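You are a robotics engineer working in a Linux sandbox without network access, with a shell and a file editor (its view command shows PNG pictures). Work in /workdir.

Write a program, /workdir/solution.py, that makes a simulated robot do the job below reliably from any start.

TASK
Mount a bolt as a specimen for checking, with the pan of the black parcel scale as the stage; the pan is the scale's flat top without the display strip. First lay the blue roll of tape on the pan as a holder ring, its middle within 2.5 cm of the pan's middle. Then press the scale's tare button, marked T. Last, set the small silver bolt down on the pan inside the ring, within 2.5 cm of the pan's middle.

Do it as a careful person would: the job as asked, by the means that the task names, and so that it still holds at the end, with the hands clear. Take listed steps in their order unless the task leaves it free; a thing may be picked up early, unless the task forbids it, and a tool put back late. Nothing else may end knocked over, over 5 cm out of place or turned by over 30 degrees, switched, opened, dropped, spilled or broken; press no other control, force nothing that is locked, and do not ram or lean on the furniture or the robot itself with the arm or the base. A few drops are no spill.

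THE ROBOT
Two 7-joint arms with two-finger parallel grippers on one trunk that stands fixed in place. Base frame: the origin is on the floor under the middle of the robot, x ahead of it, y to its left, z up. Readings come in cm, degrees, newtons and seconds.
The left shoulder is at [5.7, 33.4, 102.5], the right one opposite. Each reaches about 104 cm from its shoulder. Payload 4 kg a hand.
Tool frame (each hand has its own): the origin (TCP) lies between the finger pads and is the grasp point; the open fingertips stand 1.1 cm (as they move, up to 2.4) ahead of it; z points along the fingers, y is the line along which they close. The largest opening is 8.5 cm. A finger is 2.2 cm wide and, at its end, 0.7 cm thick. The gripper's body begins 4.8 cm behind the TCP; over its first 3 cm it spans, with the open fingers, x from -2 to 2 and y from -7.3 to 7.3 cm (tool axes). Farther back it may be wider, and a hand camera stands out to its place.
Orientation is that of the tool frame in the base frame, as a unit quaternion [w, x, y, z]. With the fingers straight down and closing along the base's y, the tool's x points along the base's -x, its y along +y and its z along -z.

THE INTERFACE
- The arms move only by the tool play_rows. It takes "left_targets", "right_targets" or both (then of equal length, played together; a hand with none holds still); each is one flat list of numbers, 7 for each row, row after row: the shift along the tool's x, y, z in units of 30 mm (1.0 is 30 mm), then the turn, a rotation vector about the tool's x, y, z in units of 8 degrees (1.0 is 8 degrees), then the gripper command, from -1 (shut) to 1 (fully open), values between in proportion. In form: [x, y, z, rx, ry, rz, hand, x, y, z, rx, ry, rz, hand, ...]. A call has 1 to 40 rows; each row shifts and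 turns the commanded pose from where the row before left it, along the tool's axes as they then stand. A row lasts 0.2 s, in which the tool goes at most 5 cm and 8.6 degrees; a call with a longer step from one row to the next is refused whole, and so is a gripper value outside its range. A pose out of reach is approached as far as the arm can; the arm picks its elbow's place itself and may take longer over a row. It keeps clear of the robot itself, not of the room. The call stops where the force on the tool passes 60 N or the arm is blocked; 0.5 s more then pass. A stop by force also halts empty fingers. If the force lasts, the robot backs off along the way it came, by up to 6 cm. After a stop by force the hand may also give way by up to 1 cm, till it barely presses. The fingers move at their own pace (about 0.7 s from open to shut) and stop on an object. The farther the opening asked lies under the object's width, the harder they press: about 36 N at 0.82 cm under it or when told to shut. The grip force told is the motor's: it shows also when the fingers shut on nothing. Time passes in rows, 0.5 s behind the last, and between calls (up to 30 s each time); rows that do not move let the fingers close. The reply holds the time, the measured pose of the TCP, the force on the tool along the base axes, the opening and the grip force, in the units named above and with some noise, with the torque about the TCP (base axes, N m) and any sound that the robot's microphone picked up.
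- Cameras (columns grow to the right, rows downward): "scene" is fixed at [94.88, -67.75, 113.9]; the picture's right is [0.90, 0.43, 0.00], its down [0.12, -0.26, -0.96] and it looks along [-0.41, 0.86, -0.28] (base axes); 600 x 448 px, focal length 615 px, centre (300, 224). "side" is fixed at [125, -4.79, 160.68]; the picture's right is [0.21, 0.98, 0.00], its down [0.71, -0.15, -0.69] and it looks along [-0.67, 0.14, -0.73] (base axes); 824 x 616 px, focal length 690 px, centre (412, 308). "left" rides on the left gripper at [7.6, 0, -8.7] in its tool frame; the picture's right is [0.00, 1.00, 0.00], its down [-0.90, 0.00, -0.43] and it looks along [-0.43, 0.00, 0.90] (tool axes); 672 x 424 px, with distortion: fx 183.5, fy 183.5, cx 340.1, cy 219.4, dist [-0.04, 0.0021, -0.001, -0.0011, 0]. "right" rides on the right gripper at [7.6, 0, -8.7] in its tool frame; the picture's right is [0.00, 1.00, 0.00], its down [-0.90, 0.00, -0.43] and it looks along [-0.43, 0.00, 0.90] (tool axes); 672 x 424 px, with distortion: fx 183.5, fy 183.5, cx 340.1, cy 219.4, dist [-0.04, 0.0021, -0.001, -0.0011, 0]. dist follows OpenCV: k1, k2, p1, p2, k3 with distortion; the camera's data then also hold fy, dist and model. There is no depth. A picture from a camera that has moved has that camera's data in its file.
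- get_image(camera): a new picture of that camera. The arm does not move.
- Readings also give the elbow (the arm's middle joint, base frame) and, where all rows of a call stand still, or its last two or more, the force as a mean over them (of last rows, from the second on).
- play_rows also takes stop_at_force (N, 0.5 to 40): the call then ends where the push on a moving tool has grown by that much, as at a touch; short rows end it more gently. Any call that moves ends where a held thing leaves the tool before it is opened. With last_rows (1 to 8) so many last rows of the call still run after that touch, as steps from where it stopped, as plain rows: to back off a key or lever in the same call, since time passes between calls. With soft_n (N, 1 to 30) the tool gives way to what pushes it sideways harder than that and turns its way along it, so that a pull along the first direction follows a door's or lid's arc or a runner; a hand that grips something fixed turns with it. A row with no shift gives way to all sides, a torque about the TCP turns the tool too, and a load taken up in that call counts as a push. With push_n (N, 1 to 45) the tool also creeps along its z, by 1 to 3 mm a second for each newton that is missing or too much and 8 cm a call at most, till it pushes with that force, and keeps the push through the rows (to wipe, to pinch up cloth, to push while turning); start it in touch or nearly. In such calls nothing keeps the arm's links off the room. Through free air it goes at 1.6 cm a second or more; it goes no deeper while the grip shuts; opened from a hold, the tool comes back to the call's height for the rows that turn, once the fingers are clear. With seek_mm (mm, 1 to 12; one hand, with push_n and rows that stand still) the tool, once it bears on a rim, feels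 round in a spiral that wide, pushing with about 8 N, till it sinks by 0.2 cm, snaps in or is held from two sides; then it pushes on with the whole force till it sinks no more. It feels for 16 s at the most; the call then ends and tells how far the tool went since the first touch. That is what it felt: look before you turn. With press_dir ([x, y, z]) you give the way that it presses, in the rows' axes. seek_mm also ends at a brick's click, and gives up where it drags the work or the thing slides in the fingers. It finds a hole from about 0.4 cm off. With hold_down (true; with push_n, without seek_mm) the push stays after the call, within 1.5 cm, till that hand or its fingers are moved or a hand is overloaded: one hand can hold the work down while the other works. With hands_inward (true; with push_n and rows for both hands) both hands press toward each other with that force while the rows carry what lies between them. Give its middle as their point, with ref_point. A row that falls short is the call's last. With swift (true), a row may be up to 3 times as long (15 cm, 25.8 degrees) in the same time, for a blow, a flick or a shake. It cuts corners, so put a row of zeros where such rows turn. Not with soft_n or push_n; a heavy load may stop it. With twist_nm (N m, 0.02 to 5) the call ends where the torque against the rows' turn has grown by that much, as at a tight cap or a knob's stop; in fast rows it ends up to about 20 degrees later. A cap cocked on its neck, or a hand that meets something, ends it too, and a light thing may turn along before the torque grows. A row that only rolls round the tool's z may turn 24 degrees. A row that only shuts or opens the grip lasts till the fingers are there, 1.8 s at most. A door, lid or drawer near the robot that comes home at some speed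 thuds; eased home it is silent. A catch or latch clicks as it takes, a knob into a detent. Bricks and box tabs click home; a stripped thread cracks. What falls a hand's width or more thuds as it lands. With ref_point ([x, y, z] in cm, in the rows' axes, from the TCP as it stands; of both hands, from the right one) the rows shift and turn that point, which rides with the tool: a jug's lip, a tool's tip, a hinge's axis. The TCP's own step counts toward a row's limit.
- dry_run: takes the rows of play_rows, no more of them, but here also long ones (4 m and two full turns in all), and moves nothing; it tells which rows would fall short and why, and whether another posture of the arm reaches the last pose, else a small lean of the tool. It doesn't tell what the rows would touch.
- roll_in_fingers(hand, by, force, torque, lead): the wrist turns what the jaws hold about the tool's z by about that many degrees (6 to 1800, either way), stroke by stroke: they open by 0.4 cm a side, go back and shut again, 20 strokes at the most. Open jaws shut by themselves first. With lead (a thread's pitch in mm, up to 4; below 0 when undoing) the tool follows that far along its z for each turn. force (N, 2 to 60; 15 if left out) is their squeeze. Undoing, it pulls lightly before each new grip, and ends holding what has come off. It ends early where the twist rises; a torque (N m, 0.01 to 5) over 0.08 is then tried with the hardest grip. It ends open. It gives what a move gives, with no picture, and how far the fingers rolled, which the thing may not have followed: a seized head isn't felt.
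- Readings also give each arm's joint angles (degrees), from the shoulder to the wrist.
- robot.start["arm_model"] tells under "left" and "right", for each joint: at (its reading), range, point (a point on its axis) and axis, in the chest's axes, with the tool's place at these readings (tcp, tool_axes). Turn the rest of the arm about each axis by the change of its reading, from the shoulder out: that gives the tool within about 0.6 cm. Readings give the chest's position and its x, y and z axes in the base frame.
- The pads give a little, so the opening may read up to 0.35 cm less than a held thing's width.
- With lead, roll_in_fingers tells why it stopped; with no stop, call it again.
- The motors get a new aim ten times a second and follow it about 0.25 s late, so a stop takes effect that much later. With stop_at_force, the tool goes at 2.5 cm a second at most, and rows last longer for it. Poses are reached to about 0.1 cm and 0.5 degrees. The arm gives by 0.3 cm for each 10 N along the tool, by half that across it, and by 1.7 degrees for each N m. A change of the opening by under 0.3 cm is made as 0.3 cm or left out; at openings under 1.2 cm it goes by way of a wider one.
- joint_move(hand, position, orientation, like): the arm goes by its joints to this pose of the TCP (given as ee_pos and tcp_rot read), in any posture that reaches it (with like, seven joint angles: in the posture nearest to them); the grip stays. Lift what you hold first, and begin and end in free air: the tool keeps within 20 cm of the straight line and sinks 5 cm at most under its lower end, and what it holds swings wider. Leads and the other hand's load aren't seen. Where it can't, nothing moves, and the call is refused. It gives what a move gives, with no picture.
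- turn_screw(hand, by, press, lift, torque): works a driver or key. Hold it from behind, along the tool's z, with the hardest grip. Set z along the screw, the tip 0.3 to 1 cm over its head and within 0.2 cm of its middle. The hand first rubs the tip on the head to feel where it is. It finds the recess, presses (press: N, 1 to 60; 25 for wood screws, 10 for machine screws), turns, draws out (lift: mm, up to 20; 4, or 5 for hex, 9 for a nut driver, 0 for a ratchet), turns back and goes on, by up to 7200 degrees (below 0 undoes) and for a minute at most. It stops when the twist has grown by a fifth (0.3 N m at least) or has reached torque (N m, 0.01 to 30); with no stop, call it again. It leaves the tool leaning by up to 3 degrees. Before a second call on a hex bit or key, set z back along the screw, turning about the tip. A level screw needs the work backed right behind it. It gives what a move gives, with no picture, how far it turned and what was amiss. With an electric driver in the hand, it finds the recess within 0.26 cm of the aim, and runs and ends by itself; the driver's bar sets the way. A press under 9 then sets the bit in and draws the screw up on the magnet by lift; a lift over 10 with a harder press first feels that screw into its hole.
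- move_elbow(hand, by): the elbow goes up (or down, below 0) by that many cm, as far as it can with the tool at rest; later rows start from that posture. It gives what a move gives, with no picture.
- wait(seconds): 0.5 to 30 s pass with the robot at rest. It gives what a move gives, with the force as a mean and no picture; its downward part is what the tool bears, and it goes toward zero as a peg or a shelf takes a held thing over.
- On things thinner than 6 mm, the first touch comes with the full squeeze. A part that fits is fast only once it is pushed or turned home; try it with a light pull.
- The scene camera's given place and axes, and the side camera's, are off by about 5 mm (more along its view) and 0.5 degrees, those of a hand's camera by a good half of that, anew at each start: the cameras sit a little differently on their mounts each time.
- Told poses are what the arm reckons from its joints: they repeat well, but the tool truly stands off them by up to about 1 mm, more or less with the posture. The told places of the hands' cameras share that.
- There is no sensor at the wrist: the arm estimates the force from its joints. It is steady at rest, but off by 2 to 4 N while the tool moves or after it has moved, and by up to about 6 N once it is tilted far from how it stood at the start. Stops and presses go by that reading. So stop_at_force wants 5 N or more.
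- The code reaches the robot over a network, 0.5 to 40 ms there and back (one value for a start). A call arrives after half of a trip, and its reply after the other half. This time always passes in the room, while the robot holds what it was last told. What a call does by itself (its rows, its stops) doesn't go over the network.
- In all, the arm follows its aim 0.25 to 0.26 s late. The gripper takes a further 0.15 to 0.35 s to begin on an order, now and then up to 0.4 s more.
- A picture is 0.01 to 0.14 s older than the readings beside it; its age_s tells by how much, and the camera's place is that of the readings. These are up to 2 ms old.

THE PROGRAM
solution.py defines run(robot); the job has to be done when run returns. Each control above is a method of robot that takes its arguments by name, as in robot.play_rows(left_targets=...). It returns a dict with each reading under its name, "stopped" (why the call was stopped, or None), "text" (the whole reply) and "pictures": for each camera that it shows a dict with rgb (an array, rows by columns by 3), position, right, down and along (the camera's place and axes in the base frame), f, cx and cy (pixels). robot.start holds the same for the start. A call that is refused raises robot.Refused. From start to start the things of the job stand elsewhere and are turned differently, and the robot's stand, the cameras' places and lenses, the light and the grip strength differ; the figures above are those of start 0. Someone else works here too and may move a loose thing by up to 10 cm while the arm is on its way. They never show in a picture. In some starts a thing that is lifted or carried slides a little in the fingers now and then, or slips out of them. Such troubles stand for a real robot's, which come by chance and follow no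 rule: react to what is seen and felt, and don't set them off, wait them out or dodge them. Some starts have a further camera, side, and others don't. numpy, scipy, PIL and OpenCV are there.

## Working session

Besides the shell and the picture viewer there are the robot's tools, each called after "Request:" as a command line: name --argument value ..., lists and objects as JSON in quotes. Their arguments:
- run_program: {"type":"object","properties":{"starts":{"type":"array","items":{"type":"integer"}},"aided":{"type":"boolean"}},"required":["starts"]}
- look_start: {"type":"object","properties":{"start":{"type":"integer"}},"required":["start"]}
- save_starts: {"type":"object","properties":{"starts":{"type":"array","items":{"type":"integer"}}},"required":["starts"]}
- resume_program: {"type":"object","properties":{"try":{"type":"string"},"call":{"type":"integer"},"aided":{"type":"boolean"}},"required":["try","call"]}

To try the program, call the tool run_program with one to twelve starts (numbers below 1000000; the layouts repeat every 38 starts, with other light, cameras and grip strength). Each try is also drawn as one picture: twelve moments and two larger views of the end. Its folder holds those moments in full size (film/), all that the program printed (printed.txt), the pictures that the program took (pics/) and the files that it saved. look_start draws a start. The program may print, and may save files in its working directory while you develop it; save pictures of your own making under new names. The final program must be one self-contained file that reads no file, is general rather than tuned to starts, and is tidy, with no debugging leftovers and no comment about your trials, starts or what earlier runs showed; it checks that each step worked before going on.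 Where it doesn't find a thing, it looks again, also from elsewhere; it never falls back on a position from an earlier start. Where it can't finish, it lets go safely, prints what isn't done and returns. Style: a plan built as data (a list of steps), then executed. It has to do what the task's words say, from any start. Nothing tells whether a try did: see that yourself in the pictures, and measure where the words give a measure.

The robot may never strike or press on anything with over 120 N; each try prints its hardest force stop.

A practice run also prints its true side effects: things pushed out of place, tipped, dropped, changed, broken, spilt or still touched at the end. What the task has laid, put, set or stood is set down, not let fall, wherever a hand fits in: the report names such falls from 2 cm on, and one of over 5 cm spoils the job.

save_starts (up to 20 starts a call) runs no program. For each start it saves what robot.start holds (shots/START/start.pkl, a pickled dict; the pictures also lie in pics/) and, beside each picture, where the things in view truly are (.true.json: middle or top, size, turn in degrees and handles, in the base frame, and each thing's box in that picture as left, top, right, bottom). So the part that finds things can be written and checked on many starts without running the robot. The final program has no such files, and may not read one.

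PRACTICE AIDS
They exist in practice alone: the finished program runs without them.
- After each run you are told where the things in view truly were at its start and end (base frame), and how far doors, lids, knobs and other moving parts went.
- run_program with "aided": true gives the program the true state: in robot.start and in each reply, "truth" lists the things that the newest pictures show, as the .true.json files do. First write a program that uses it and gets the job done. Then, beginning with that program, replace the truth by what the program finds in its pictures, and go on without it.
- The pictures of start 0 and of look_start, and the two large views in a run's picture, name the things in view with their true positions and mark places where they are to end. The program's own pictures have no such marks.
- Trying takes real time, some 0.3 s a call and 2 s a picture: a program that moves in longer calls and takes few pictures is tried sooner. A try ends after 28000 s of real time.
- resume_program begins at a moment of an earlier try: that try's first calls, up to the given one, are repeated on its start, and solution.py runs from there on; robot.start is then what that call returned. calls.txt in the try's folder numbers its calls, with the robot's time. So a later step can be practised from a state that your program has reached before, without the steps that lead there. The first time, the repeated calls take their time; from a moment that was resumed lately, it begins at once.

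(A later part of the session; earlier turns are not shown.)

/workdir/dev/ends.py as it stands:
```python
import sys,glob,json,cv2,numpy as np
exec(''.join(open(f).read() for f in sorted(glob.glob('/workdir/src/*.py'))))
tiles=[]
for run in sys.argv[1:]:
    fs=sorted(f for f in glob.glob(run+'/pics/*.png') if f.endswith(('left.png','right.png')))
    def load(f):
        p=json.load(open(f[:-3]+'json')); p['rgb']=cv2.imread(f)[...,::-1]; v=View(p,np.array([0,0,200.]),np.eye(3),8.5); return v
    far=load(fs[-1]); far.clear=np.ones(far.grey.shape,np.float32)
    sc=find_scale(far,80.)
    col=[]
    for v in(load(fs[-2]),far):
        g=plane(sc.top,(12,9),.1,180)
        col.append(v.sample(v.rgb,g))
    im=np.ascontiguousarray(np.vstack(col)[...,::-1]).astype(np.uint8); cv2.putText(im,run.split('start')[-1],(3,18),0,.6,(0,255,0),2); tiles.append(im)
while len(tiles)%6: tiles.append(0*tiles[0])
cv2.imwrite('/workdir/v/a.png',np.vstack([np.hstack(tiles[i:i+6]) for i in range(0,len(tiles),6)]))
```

```bash
cd /workdir && sed -i 's/range(0,len(tiles),6)/range(0,len(tiles),8)/; s/tiles\[i:i+6\]/tiles[i:i+8]/; s/len(tiles)%6/len(tiles)%8/' dev/ends.py && python dev/ends.py runs/021_start* runs/023_start*
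```

```text
(no output)
```

View /workdir/v/a.png

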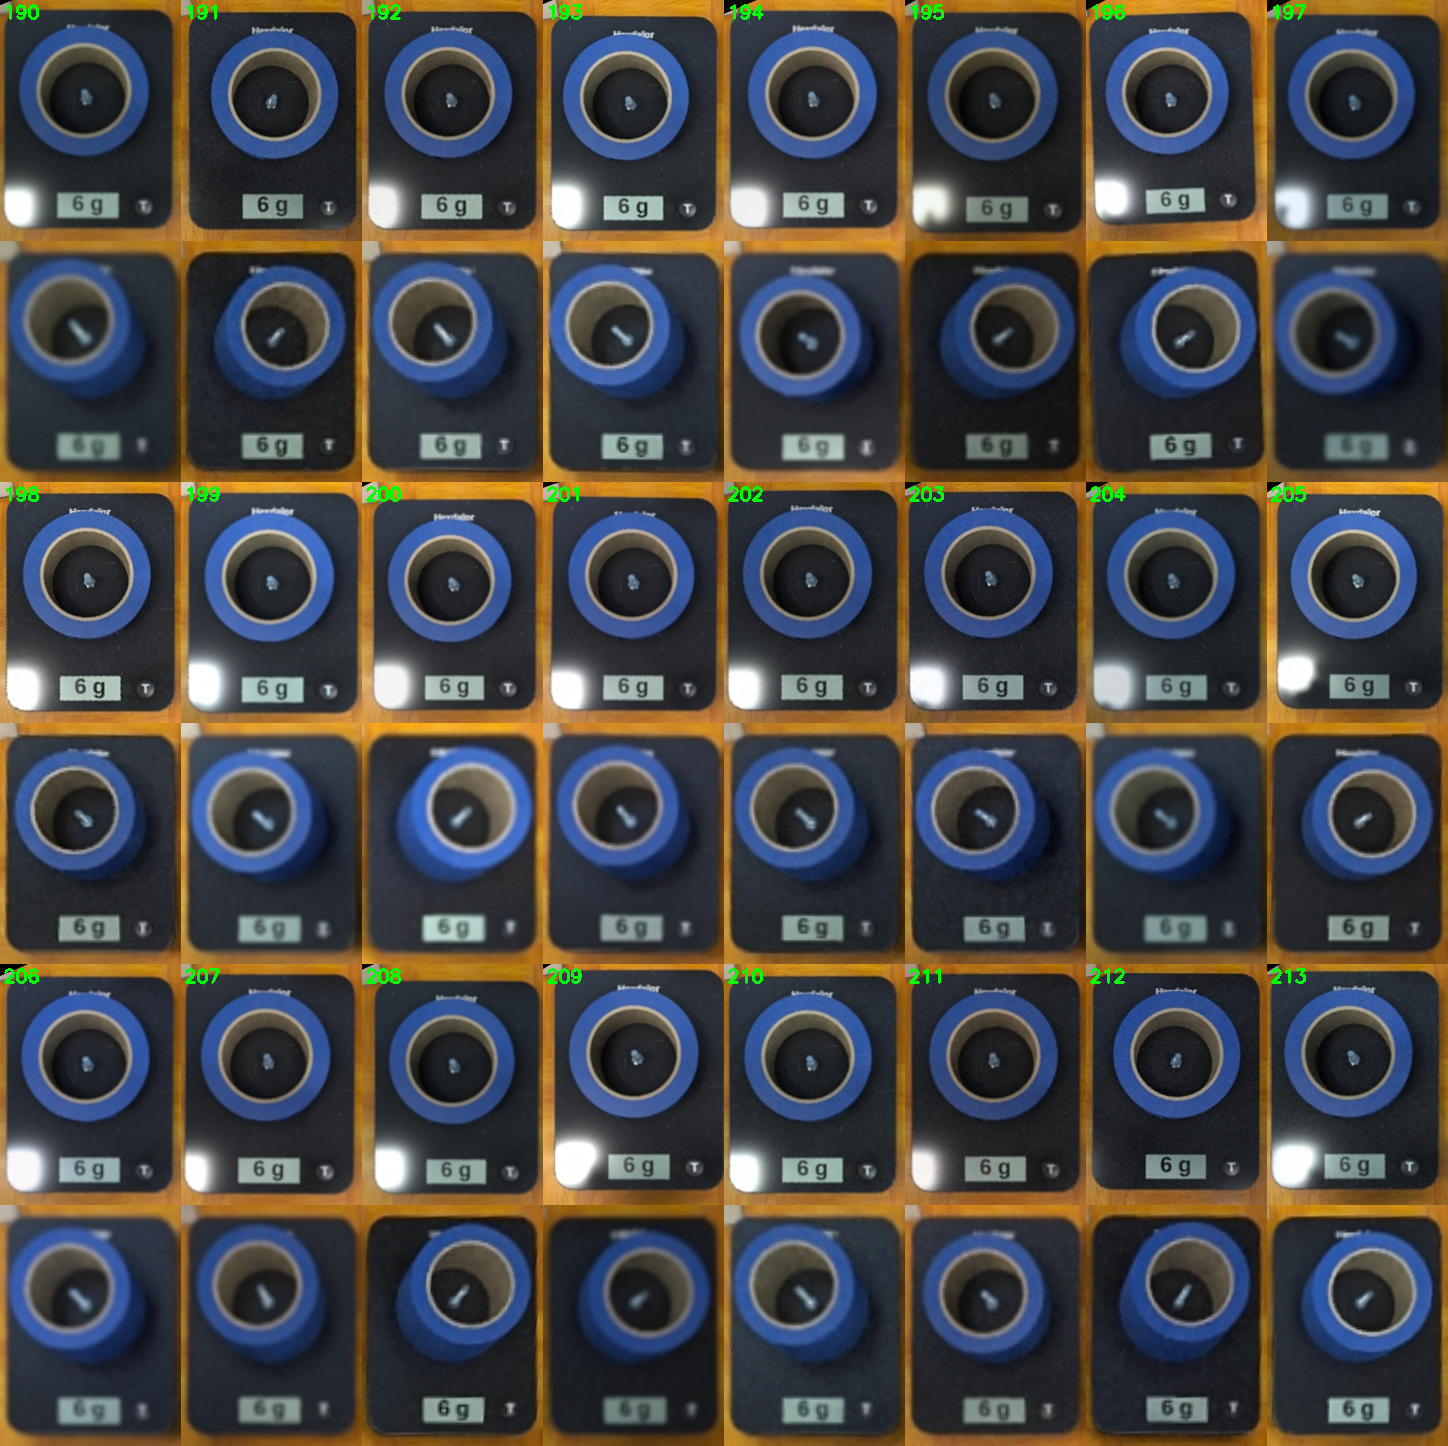

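Request:
run_program --starts '[214,215,216,217,218,219,220]'

```text
start 214: the program ran to its end; ended at 70 s after 43 calls; force stops 0; side effects: none; picture: runs/024_start214/film.png
truly, at the start (base frame, cm): masking tape middle [60.0, 13.0, 81.2], turned -90.0 degrees; parcel scale pan top [66.8, -7.0, 81.8], turned -90.0 degrees; parcel scale tare button middle [56.4, -12.5, 81.9], slid to -0.0 (shut 0.0, open 0.2); bolt middle [60.0, -24.0, 81.0], turned -90.0 degrees; parcel scale middle [65.0, -7.0, 80.9], turned -90.0 degrees; packing slip middle [78.5, -24.5, 80.0], turned -87.0 degrees
truly, at the end (base frame, cm): masking tape middle [66.9, -6.7, 83.0], turned -104.0 degrees; parcel scale pan top [66.8, -7.0, 81.8], turned -90.0 degrees; parcel scale tare button middle [56.4, -12.5, 81.9], slid to -0.0 (shut 0.0, open 0.2); bolt middle [66.9, -6.7, 82.8], turned -80.0 degrees; parcel scale middle [65.0, -7.0, 80.9], turned -90.0 degrees; navy box lid middle [79.9, 28.2, 83.9], turned to -0.0 degrees (shut 0.0, open 150.0); packing slip middle [78.5, -24.5, 80.0], turned -87.0 degrees; navy box middle [80.1, 28.2, 82.0], turned -88.0 degrees; ink pad middle [83.0, -38.5, 80.8], turned -90.0 degrees; nut middle [80.1, 42.0, 80.9], turned 167.0 degrees; paint brush middle [82.6, 40.1, 83.2], turned -165.0 degrees; nut middle [80.4, 44.9, 80.9], turned 11.0 degrees; nut middle [80.6, 44.0, 80.4], turned -154.0 degrees; nut middle [82.2, 43.1, 80.7], turned 26.0 degrees
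truly, parts that move: parcel scale tare button slides from 0 (shut) to 2 (open) mm: -0 at the start, -0 to 1.3 on the way, -0 at the end; navy box lid turns from 0 (shut) to 150 (open) degrees: -0 at the start, -0 to -0 on the way, -0 at the end
Done: the ring is 0.7 cm and the bolt 0.5 cm from the middle of the tared pan.

start 215: the program ran to its end; ended at 72 s after 43 calls; force stops 0; side effects: none; picture: runs/024_start215/film.png
truly, at the start (base frame, cm): masking tape middle [60.0, 28.0, 81.2], turned -90.0 degrees; parcel scale pan top [66.8, 8.0, 81.8], turned -90.0 degrees; parcel scale tare button middle [56.4, 2.5, 81.9], slid to -0.0 (shut 0.0, open 0.2); bolt middle [60.0, -9.0, 81.0], turned -90.0 degrees; parcel scale middle [65.0, 8.0, 80.9], turned -90.0 degrees; navy box lid middle [79.9, 43.2, 83.9], turned to -0.0 degrees (shut 0.0, open 150.0)
truly, at the end (base frame, cm): masking tape middle [66.8, 8.1, 83.0], turned -108.0 degrees; parcel scale pan top [66.8, 8.0, 81.8], turned -90.0 degrees; parcel scale tare button middle [56.4, 2.5, 81.9], slid to -0.0 (shut 0.0, open 0.2); bolt middle [66.8, 8.1, 82.8], turned -76.0 degrees; parcel scale middle [65.0, 8.0, 80.9], turned -90.0 degrees; cardboard offcut middle [77.5, 20.0, 80.1], turned -80.0 degrees; navy box lid middle [79.9, 43.2, 83.9], turned to -0.0 degrees (shut 0.0, open 150.0); ink pad middle [83.0, -23.5, 80.8], turned -90.0 degrees; navy box middle [80.1, 43.2, 82.0], turned -88.0 degrees; packing slip middle [78.5, -9.5, 80.0], turned -87.0 degrees; cardboard offcut middle [83.6, 19.8, 80.1], turned 15.0 degrees
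truly, parts that move: parcel scale tare button slides from 0 (shut) to 2 (open) mm: -0 at the start, -0 to 1.6 on the way, -0 at the end; navy box lid turns from 0 (shut) to 150 (open) degrees: -0 at the start, -0 to -0 on the way, -0 at the end
Done: the ring is 0.1 cm and the bolt 0.3 cm from the middle of the tared pan.

start 216: the program ran to its end; ended at 71 s after 43 calls; force stops 0; side effects: none; picture: runs/024_start216/film.png
truly, at the start (base frame, cm): masking tape middle [65.0, 28.0, 81.2], turned -90.0 degrees; parcel scale pan top [71.8, 8.0, 81.8], turned -90.0 degrees; parcel scale tare button middle [61.4, 2.5, 81.9], slid to -0.0 (shut 0.0, open 0.2); bolt middle [65.0, -9.0, 81.0], turned -90.0 degrees; parcel scale middle [70.0, 8.0, 80.9], turned -90.0 degrees; packing slip middle [83.5, -9.5, 80.0], turned -87.0 degrees; ink pad middle [88.0, -23.5, 80.8], turned -90.0 degrees; cardboard offcut middle [82.5, 20.0, 80.1], turned -80.0 degrees; marker pen middle [91.5, -9.5, 80.9], turned -82.0 degrees; navy box lid middle [84.9, 43.2, 83.9], turned to -0.0 degrees (shut 0.0, open 150.0)
truly, at the end (base frame, cm): masking tape middle [71.8, 8.0, 83.0], turned -107.0 degrees; parcel scale pan top [71.8, 8.0, 81.8], turned -90.0 degrees; parcel scale tare button middle [61.4, 2.5, 81.9], slid to -0.0 (shut 0.0, open 0.2); bolt middle [71.8, 8.1, 82.8], turned -80.0 degrees; parcel scale middle [70.0, 8.0, 80.9], turned -90.0 degrees; cardboard offcut middle [82.5, 20.0, 80.1], turned -80.0 degrees; navy box lid middle [84.9, 43.2, 83.9], turned to -0.0 degrees (shut 0.0, open 150.0)
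truly, parts that move: parcel scale tare button slides from 0 (shut) to 2 (open) mm: -0 at the start, -0 to 1.6 on the way, -0 at the end; navy box lid turns from 0 (shut) to 150 (open) degrees: -0 at the start, -0 to -0 on the way, -0 at the end
Done: the ring is 0.0 cm and the bolt 0.2 cm from the middle of the tared pan.

start 217: the program ran to its end; ended at 69 s after 43 calls; force stops 0; side effects: none; picture: runs/024_start217/film.png
truly, at the start (base frame, cm): masking tape middle [60.0, 13.0, 81.2], turned -90.0 degrees; parcel scale pan top [66.8, -7.0, 81.8], turned -90.0 degrees; parcel scale tare button middle [56.4, -12.5, 81.9], slid to -0.0 (shut 0.0, open 0.2); bolt middle [60.0, -24.0, 81.0], turned -90.0 degrees; parcel scale middle [65.0, -7.0, 80.9], turned -90.0 degrees; cardboard offcut middle [77.5, 5.0, 80.1], turned -80.0 degrees; navy box lid middle [79.9, 28.2, 83.9], turned to -0.0 degrees (shut 0.0, open 150.0); navy box middle [80.1, 28.2, 82.0], turned -88.0 degrees; cardboard offcut middle [83.6, 4.8, 80.1], turned 15.0 degrees; packing slip middle [78.5, -24.5, 80.0], turned -87.0 degrees; small zip bag middle [89.2, 26.7, 81.0], its own corners [[86.7, 21.8, 81.0], [92.6, 22.4, 81.1], [91.7, 31.3, 81.0], [85.8, 30.8, 80.9]], 100% lying open; small zip bag middle [89.2, 27.4, 80.7], its own corners [[86.5, 22.5, 80.7], [92.5, 23.0, 80.8], [91.9, 31.9, 80.8], [85.9, 31.5, 80.7]], 100% lying open; small zip bag middle [89.2, 28.0, 80.5], its own corners [[85.9, 23.6, 80.5], [91.9, 23.2, 80.6], [92.5, 32.2, 80.5], [86.5, 32.6, 80.5]], 100% lying open; ink pad middle [83.0, -38.5, 80.8], turned -90.0 degrees; small zip bag middle [89.2, 28.7, 80.4], its own corners [[86.6, 23.8, 80.3], [92.6, 24.3, 80.3], [91.8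, 33.3, 80.4], [85.9, 32.8, 80.4]], 100% lying open
truly, at the end (base frame, cm): masking tape middle [66.8, -7.0, 83.0], turned -102.0 degrees; parcel scale pan top [66.8, -7.0, 81.8], turned -90.0 degrees; parcel scale tare button middle [56.4, -12.5, 81.9], slid to -0.0 (shut 0.0, open 0.2); bolt middle [66.8, -6.8, 82.8], turned -79.0 degrees; parcel scale middle [65.0, -7.0, 80.9], turned -90.0 degrees; navy box lid middle [79.9, 28.2, 83.9], turned to -0.0 degrees (shut 0.0, open 150.0); packing slip middle [78.5, -24.5, 80.0], turned -87.0 degrees; navy box middle [80.1, 28.2, 82.0], turned -88.0 degrees; nut middle [80.1, 42.0, 80.9], turned 167.0 degrees; ink pad middle [83.0, -38.5, 80.8], turned -90.0 degrees; paint brush middle [82.6, 40.1, 83.2], turned -165.0 degrees; nut middle [82.2, 43.1, 80.7], turned 26.0 degrees
truly, parts that move: parcel scale tare button slides from 0 (shut) to 2 (open) mm: -0 at the start, -0 to 1.1 on the way, -0 at the end; navy box lid turns from 0 (shut) to 150 (open) degrees: -0 at the start, -0 to -0 on the way, -0 at the end
Done: the ring is 0.2 cm and the bolt 0.3 cm from the middle of the tared pan.

start 218: the program ran to its end; ended at 70 s after 43 calls; force stops 0; side effects: none; picture: runs/024_start218/film.png
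truly, at the start (base frame, cm): masking tape middle [65.0, 28.0, 81.2], turned -90.0 degrees; parcel scale pan top [71.8, 8.0, 81.8], turned -90.0 degrees; parcel scale tare button middle [61.4, 2.5, 81.9], slid to -0.0 (shut 0.0, open 0.2); bolt middle [65.0, -9.0, 81.0], turned -90.0 degrees; parcel scale middle [70.0, 8.0, 80.9], turned -90.0 degrees; packing slip middle [83.5, -9.5, 80.0], turned -87.0 degrees
truly, at the end (base frame, cm): masking tape middle [71.9, 8.0, 83.0], turned -106.0 degrees; parcel scale pan top [71.8, 8.0, 81.8], turned -90.0 degrees; parcel scale tare button middle [61.4, 2.5, 81.9], slid to -0.0 (shut 0.0, open 0.2); bolt middle [72.0, 8.0, 82.8], turned -80.0 degrees; parcel scale middle [70.0, 8.0, 80.9], turned -90.0 degrees; cardboard offcut middle [82.5, 20.0, 80.1], turned -80.0 degrees; navy box lid middle [84.9, 43.2, 83.9], turned to -0.0 degrees (shut 0.0, open 150.0)
truly, parts that move: parcel scale tare button slides from 0 (shut) to 2 (open) mm: -0 at the start, -0 to 1.2 on the way, -0 at the end; navy box lid turns from 0 (shut) to 150 (open) degrees: -0 at the start, -0 to -0 on the way, -0 at the end
Done: the ring is 0.3 cm and the bolt 0.4 cm from the middle of the tared pan.

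start 219: the program ran to its end; ended at 77 s after 50 calls; force stops 0; side effects: none; picture: runs/024_start219/film.png
truly, at the start (base frame, cm): masking tape middle [75.0, 13.0, 81.2], turned -90.0 degrees; parcel scale pan top [81.8, -7.0, 81.8], turned -90.0 degrees; parcel scale tare button middle [71.4, -12.5, 81.9], slid to -0.0 (shut 0.0, open 0.2); bolt middle [75.0, -24.0, 81.0], turned -90.0 degrees; parcel scale middle [80.0, -7.0, 80.9], turned -90.0 degrees
truly, at the end (base frame, cm): masking tape middle [81.9, -6.9, 83.0], turned -104.0 degrees; parcel scale pan top [81.8, -7.0, 81.8], turned -90.0 degrees; parcel scale tare button middle [71.4, -12.5, 81.9], slid to -0.0 (shut 0.0, open 0.2); bolt middle [81.9, -6.9, 82.8], turned -82.0 degrees
truly, parts that move: parcel scale tare button slides from 0 (shut) to 2 (open) mm: -0 at the start, -0 to 1.7 on the way, -0 at the end; navy box lid turns from 0 (shut) to 150 (open) degrees: -0 at the start, -0 to -0 on the way, -0 at the end
Done: the ring is 0.2 cm and the bolt 0.4 cm from the middle of the tared pan.

start 220: the program ran to its end; ended at 67 s after 42 calls; force stops 0; side effects: none; picture: runs/024_start220/film.png
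truly, at the start (base frame, cm): masking tape middle [70.0, 28.0, 81.2], turned -90.0 degrees; parcel scale pan top [76.8, 8.0, 81.8], turned -90.0 degrees; parcel scale tare button middle [66.4, 2.5, 81.9], slid to -0.0 (shut 0.0, open 0.2); bolt middle [70.0, -9.0, 81.0], turned -90.0 degrees; parcel scale middle [75.0, 8.0, 80.9], turned -90.0 degrees
truly, at the end (base frame, cm): masking tape middle [76.8, 8.0, 83.0], turned -106.0 degrees; parcel scale pan top [76.8, 8.0, 81.8], turned -90.0 degrees; parcel scale tare button middle [66.4, 2.5, 81.9], slid to -0.0 (shut 0.0, open 0.2); bolt middle [77.0, 8.0, 82.8], turned -78.0 degrees; parcel scale middle [75.0, 8.0, 80.9], turned -90.0 degrees
truly, parts that move: parcel scale tare button slides from 0 (shut) to 2 (open) mm: -0 at the start, -0 to 1.6 on the way, -0 at the end; navy box lid turns from 0 (shut) to 150 (open) degrees: -0 at the start, -0 to -0 on the way, -0 at the end
Done: the ring is 0.0 cm and the bolt 0.4 cm from the middle of the tared pan.
```

Request:
run_program --starts '[221,222,223,224,225,226,227]'

```text
start 221: the program ran to its end; ended at 76 s after 49 calls; force stops 0; side effects: none; picture: runs/025_start221/film.png
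truly, at the start (base frame, cm): masking tape middle [70.0, 13.0, 81.2], turned -90.0 degrees; parcel scale pan top [76.8, -7.0, 81.8], turned -90.0 degrees; parcel scale tare button middle [66.4, -12.5, 81.9], slid to -0.0 (shut 0.0, open 0.2); bolt middle [70.0, -24.0, 81.0], turned -90.0 degrees; parcel scale middle [75.0, -7.0, 80.9], turned -90.0 degrees
truly, at the end (base frame, cm): masking tape middle [76.7, -6.8, 83.0], turned -110.0 degrees; parcel scale pan top [76.8, -7.0, 81.8], turned -90.0 degrees; parcel scale tare button middle [66.4, -12.5, 81.9], slid to -0.0 (shut 0.0, open 0.2); bolt middle [76.8, -6.9, 82.8], turned -79.0 degrees; parcel scale middle [75.0, -7.0, 80.9], turned -90.0 degrees
truly, parts that move: parcel scale tare button slides from 0 (shut) to 2 (open) mm: -0 at the start, -0 to 1.2 on the way, -0 at the end; navy box lid turns from 0 (shut) to 150 (open) degrees: -0 at the start, -0 to -0 on the way, -0 at the end
Done: the ring is 0.5 cm and the bolt 0.3 cm from the middle of the tared pan.

start 222: the program ran to its end; ended at 74 s after 43 calls; force stops 0; side effects: none; picture: runs/025_start222/film.png
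truly, at the start (base frame, cm): masking tape middle [80.0, 18.0, 81.2], turned -90.0 degrees; parcel scale pan top [86.8, -2.0, 81.8], turned -90.0 degrees; parcel scale tare button middle [76.4, -7.5, 81.9], slid to -0.0 (shut 0.0, open 0.2); bolt middle [80.0, -19.0, 81.0], turned -90.0 degrees
truly, at the end (base frame, cm): masking tape middle [86.7, -1.9, 83.0], turned -103.0 degrees; parcel scale pan top [86.8, -2.0, 81.8], turned -90.0 degrees; parcel scale tare button middle [76.4, -7.5, 81.9], slid to -0.0 (shut 0.0, open 0.2); bolt middle [86.8, -1.9, 82.8], turned -83.0 degrees
truly, parts that move: parcel scale tare button slides from 0 (shut) to 2 (open) mm: -0 at the start, -0 to 1.6 on the way, -0 at the end; navy box lid turns from 0 (shut) to 150 (open) degrees: -0 at the start, -0 to -0 on the way, -0 at the end
Done: the ring is 0.4 cm and the bolt 0.5 cm from the middle of the tared pan.

start 223: the program ran to its end; ended at 77 s after 50 calls; force stops 0; side effects: none; picture: runs/025_start223/film.png
truly, at the start (base frame, cm): masking tape middle [80.0, 13.0, 81.2], turned -90.0 degrees; parcel scale pan top [86.8, -7.0, 81.8], turned -90.0 degrees; parcel scale tare button middle [76.4, -12.5, 81.9], slid to -0.0 (shut 0.0, open 0.2); bolt middle [80.0, -24.0, 81.0], turned -90.0 degrees; parcel scale middle [85.0, -7.0, 80.9], turned -90.0 degrees
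truly, at the end (base frame, cm): masking tape middle [86.8, -6.9, 83.0], turned -108.0 degrees; parcel scale pan top [86.8, -7.0, 81.8], turned -90.0 degrees; parcel scale tare button middle [76.4, -12.5, 81.9], slid to -0.0 (shut 0.0, open 0.2); bolt middle [86.8, -6.8, 82.8], turned -80.0 degrees
truly, parts that move: parcel scale tare button slides from 0 (shut) to 2 (open) mm: -0 at the start, -0 to 1.2 on the way, -0 at the end; navy box lid turns from 0 (shut) to 150 (open) degrees: -0 at the start, -0 to -0 on the way, -0 at the end
Done: the ring is 0.2 cm and the bolt 0.3 cm from the middle of the tared pan.

start 224: the program ran to its end; ended at 81 s after 54 calls; force stops 0; side effects: none; picture: runs/025_start224/film.png
truly, at the start (base frame, cm): masking tape middle [70.0, 23.0, 81.2], turned -90.0 degrees; parcel scale pan top [76.8, 3.0, 81.8], turned -90.0 degrees; parcel scale tare button middle [66.4, -2.5, 81.9], slid to -0.0 (shut 0.0, open 0.2); bolt middle [70.0, -14.0, 81.0], turned -90.0 degrees; parcel scale middle [75.0, 3.0, 80.9], turned -90.0 degrees
truly, at the end (base frame, cm): masking tape middle [76.8, 3.0, 83.0], turned -106.0 degrees; parcel scale pan top [76.8, 3.0, 81.8], turned -90.0 degrees; parcel scale tare button middle [66.4, -2.5, 81.9], slid to -0.0 (shut 0.0, open 0.2); bolt middle [76.9, 3.2, 82.8], turned -85.0 degrees; parcel scale middle [75.0, 3.0, 80.9], turned -90.0 degrees
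truly, parts that move: parcel scale tare button slides from 0 (shut) to 2 (open) mm: -0 at the start, -0 to 1.1 on the way, -0 at the end; navy box lid turns from 0 (shut) to 150 (open) degrees: -0 at the start, -0 to -0 on the way, -0 at the end
lay ring: stopped in row 8 (left hand): the held thing left the tool
Done: the ring is 0.1 cm and the bolt 0.7 cm from the middle of the tared pan.

start 225: the program ran to its end; ended at 71 s after 43 calls; force stops 0; side effects: none; picture: runs/025_start225/film.png
truly, at the start (base frame, cm): masking tape middle [65.0, 28.0, 81.2], turned -90.0 degrees; parcel scale pan top [71.8, 8.0, 81.8], turned -90.0 degrees; parcel scale tare button middle [61.4, 2.5, 81.9], slid to -0.0 (shut 0.0, open 0.2); bolt middle [65.0, -9.0, 81.0], turned -90.0 degrees; parcel scale middle [70.0, 8.0, 80.9], turned -90.0 degrees; packing slip middle [83.5, -9.5, 80.0], turned -87.0 degrees; navy box lid middle [84.9, 43.2, 83.9], turned to -0.0 degrees (shut 0.0, open 150.0); ink pad middle [88.0, -23.5, 80.8], turned -90.0 degrees; cardboard offcut middle [82.5, 20.0, 80.1], turned -80.0 degrees; navy box middle [85.1, 43.2, 82.0], turned -88.0 degrees
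truly, at the end (base frame, cm): masking tape middle [71.7, 8.3, 83.0], turned -107.0 degrees; parcel scale pan top [71.8, 8.0, 81.8], turned -90.0 degrees; parcel scale tare button middle [61.4, 2.5, 81.9], slid to -0.0 (shut 0.0, open 0.2); bolt middle [71.9, 8.2, 82.8], turned -80.0 degrees; parcel scale middle [70.0, 8.0, 80.9], turned -90.0 degrees; cardboard offcut middle [82.5, 20.0, 80.1], turned -80.0 degrees; navy box lid middle [84.9, 43.2, 83.9], turned to -0.0 degrees (shut 0.0, open 150.0)
truly, parts that move: parcel scale tare button slides from 0 (shut) to 2 (open) mm: -0 at the start, -0 to 1.1 on the way, -0 at the end; navy box lid turns from 0 (shut) to 150 (open) degrees: -0 at the start, -0 to -0 on the way, -0 at the end
Done: the ring is 0.2 cm and the bolt 0.2 cm from the middle of the tared pan.

start 226: the program ran to its end; ended at 81 s after 54 calls; force stops 0; side effects: none; picture: runs/025_start226/film.png
truly, at the start (base frame, cm): masking tape middle [65.0, 18.0, 81.2], turned -90.0 degrees; parcel scale pan top [71.8, -2.0, 81.8], turned -90.0 degrees; parcel scale tare button middle [61.4, -7.5, 81.9], slid to -0.0 (shut 0.0, open 0.2); bolt middle [65.0, -19.0, 81.0], turned -90.0 degrees; parcel scale middle [70.0, -2.0, 80.9], turned -90.0 degrees; packing slip middle [83.5, -19.5, 80.0], turned -87.0 degrees
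truly, at the end (base frame, cm): masking tape middle [71.9, -2.0, 83.0], turned -99.0 degrees; parcel scale pan top [71.8, -2.0, 81.8], turned -90.0 degrees; parcel scale tare button middle [61.4, -7.5, 81.9], slid to -0.0 (shut 0.0, open 0.2); bolt middle [71.8, -1.9, 82.8], turned -87.0 degrees; navy box lid middle [84.9, 33.2, 83.9], turned to -0.0 degrees (shut 0.0, open 150.0); parcel scale middle [70.0, -2.0, 80.9], turned -90.0 degrees; navy box middle [85.1, 33.2, 82.0], turned -88.0 degrees; packing slip middle [83.5, -19.5, 80.0], turned -87.0 degrees
truly, parts that move: parcel scale tare button slides from 0 (shut) to 2 (open) mm: -0 at the start, -0 to 1.6 on the way, -0 at the end; navy box lid turns from 0 (shut) to 150 (open) degrees: -0 at the start, -0 to -0 on the way, -0 at the end
lay ring: stopped in row 8 (left hand): the held thing left the tool
Done: the ring is 0.1 cm and the bolt 0.2 cm from the middle of the tared pan.

start 227: the program ran to its end; ended at 70 s after 43 calls; force stops 0; side effects: none; picture: runs/025_start227/film.png
truly, at the start (base frame, cm): masking tape middle [75.0, 23.0, 81.2], turned -90.0 degrees; parcel scale pan top [81.8, 3.0, 81.8], turned -90.0 degrees; parcel scale tare button middle [71.4, -2.5, 81.9], slid to -0.0 (shut 0.0, open 0.2); bolt middle [75.0, -14.0, 81.0], turned -90.0 degrees; parcel scale middle [80.0, 3.0, 80.9], turned -90.0 degrees
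truly, at the end (base frame, cm): masking tape middle [81.9, 3.0, 83.0], turned -105.0 degrees; parcel scale pan top [81.8, 3.0, 81.8], turned -90.0 degrees; parcel scale tare button middle [71.4, -2.5, 81.9], slid to -0.0 (shut 0.0, open 0.2); bolt middle [82.0, 3.0, 82.8], turned -85.0 degrees
truly, parts that move: parcel scale tare button slides from 0 (shut) to 2 (open) mm: -0 at the start, -0 to 0.8 on the way, -0 at the end; navy box lid turns from 0 (shut) to 150 (open) degrees: -0 at the start, -0 to -0 on the way, -0 at the end
Done: the ring is 0.7 cm and the bolt 0.2 cm from the middle of the tared pan.
```

```bash
cd /workdir && python dev/ends.py runs/024_start* runs/025_start* && cmp solution.py runs/025_start227/solution.py && cmp solution.py runs/021_start190/solution.py && echo identical; grep -c -E "open\(|truth|pickle" solution.py; awk 'length>120' solution.py | wc -l
```

```text
identical
0
0
```

View /workdir/v/a.png

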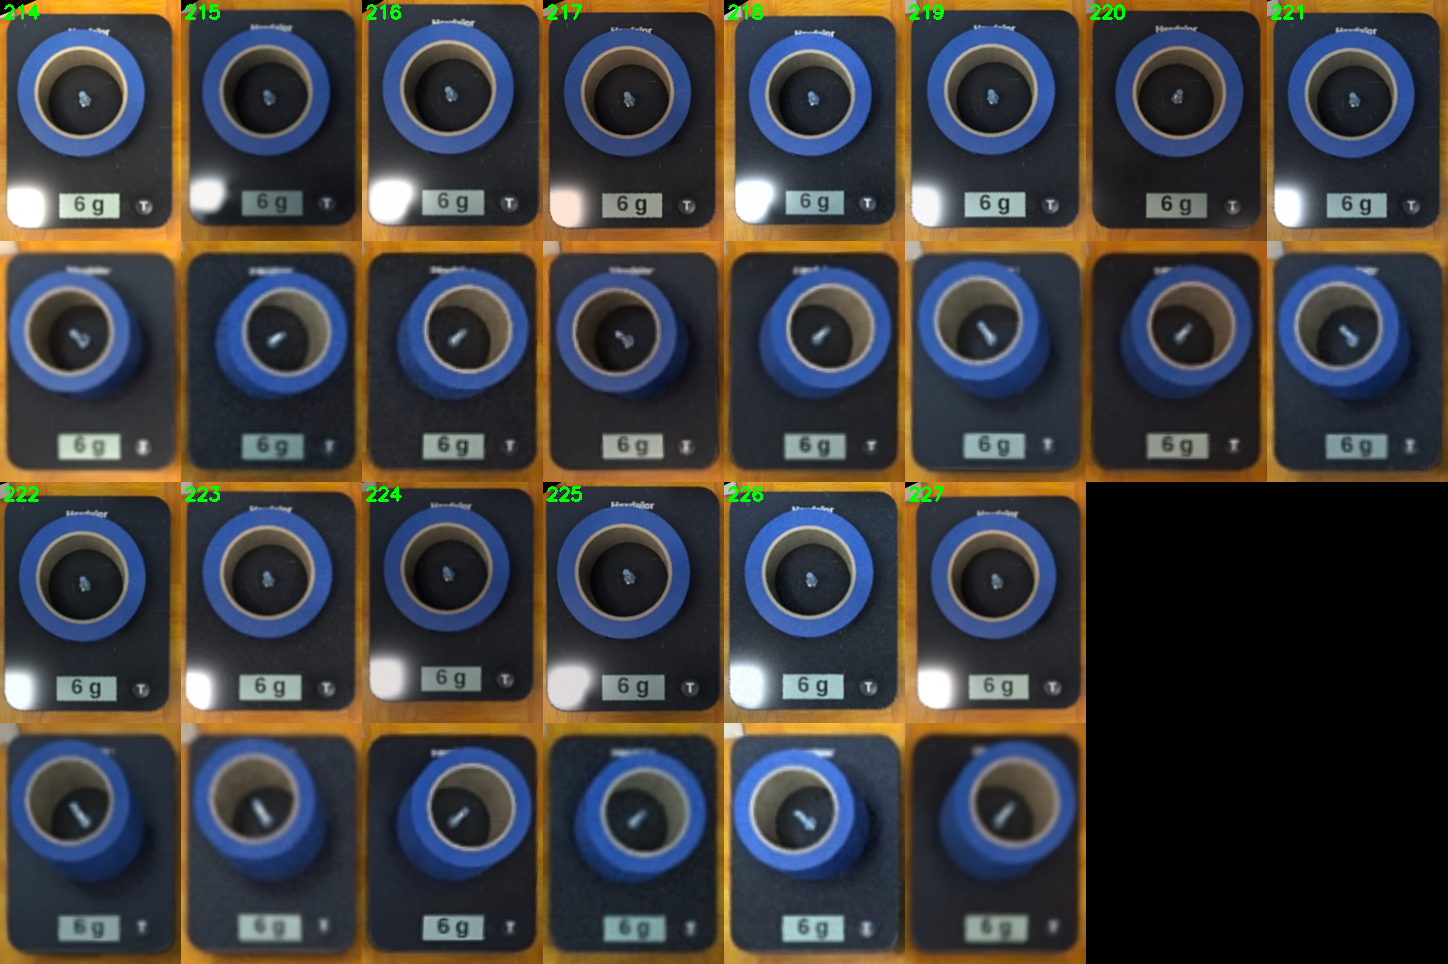

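```bash
cd /workdir && wc -l solution.py && python3 -c "import ast;t=ast.parse(open('solution.py').read());print('parses; run defined:',any(isinstance(n,ast.FunctionDef) and n.name=='run' for n in t.body))" && echo "--- truth / file access / debugging leftovers:" && (grep -nE "truth|[^_a-z.]open\(|pickle|imwrite|imread|np\.load|np\.save|\.json" solution.py || echo none)
```

```text
1215 solution.py
parses; run defined: True
--- truth / file access / debugging leftovers:
none
```

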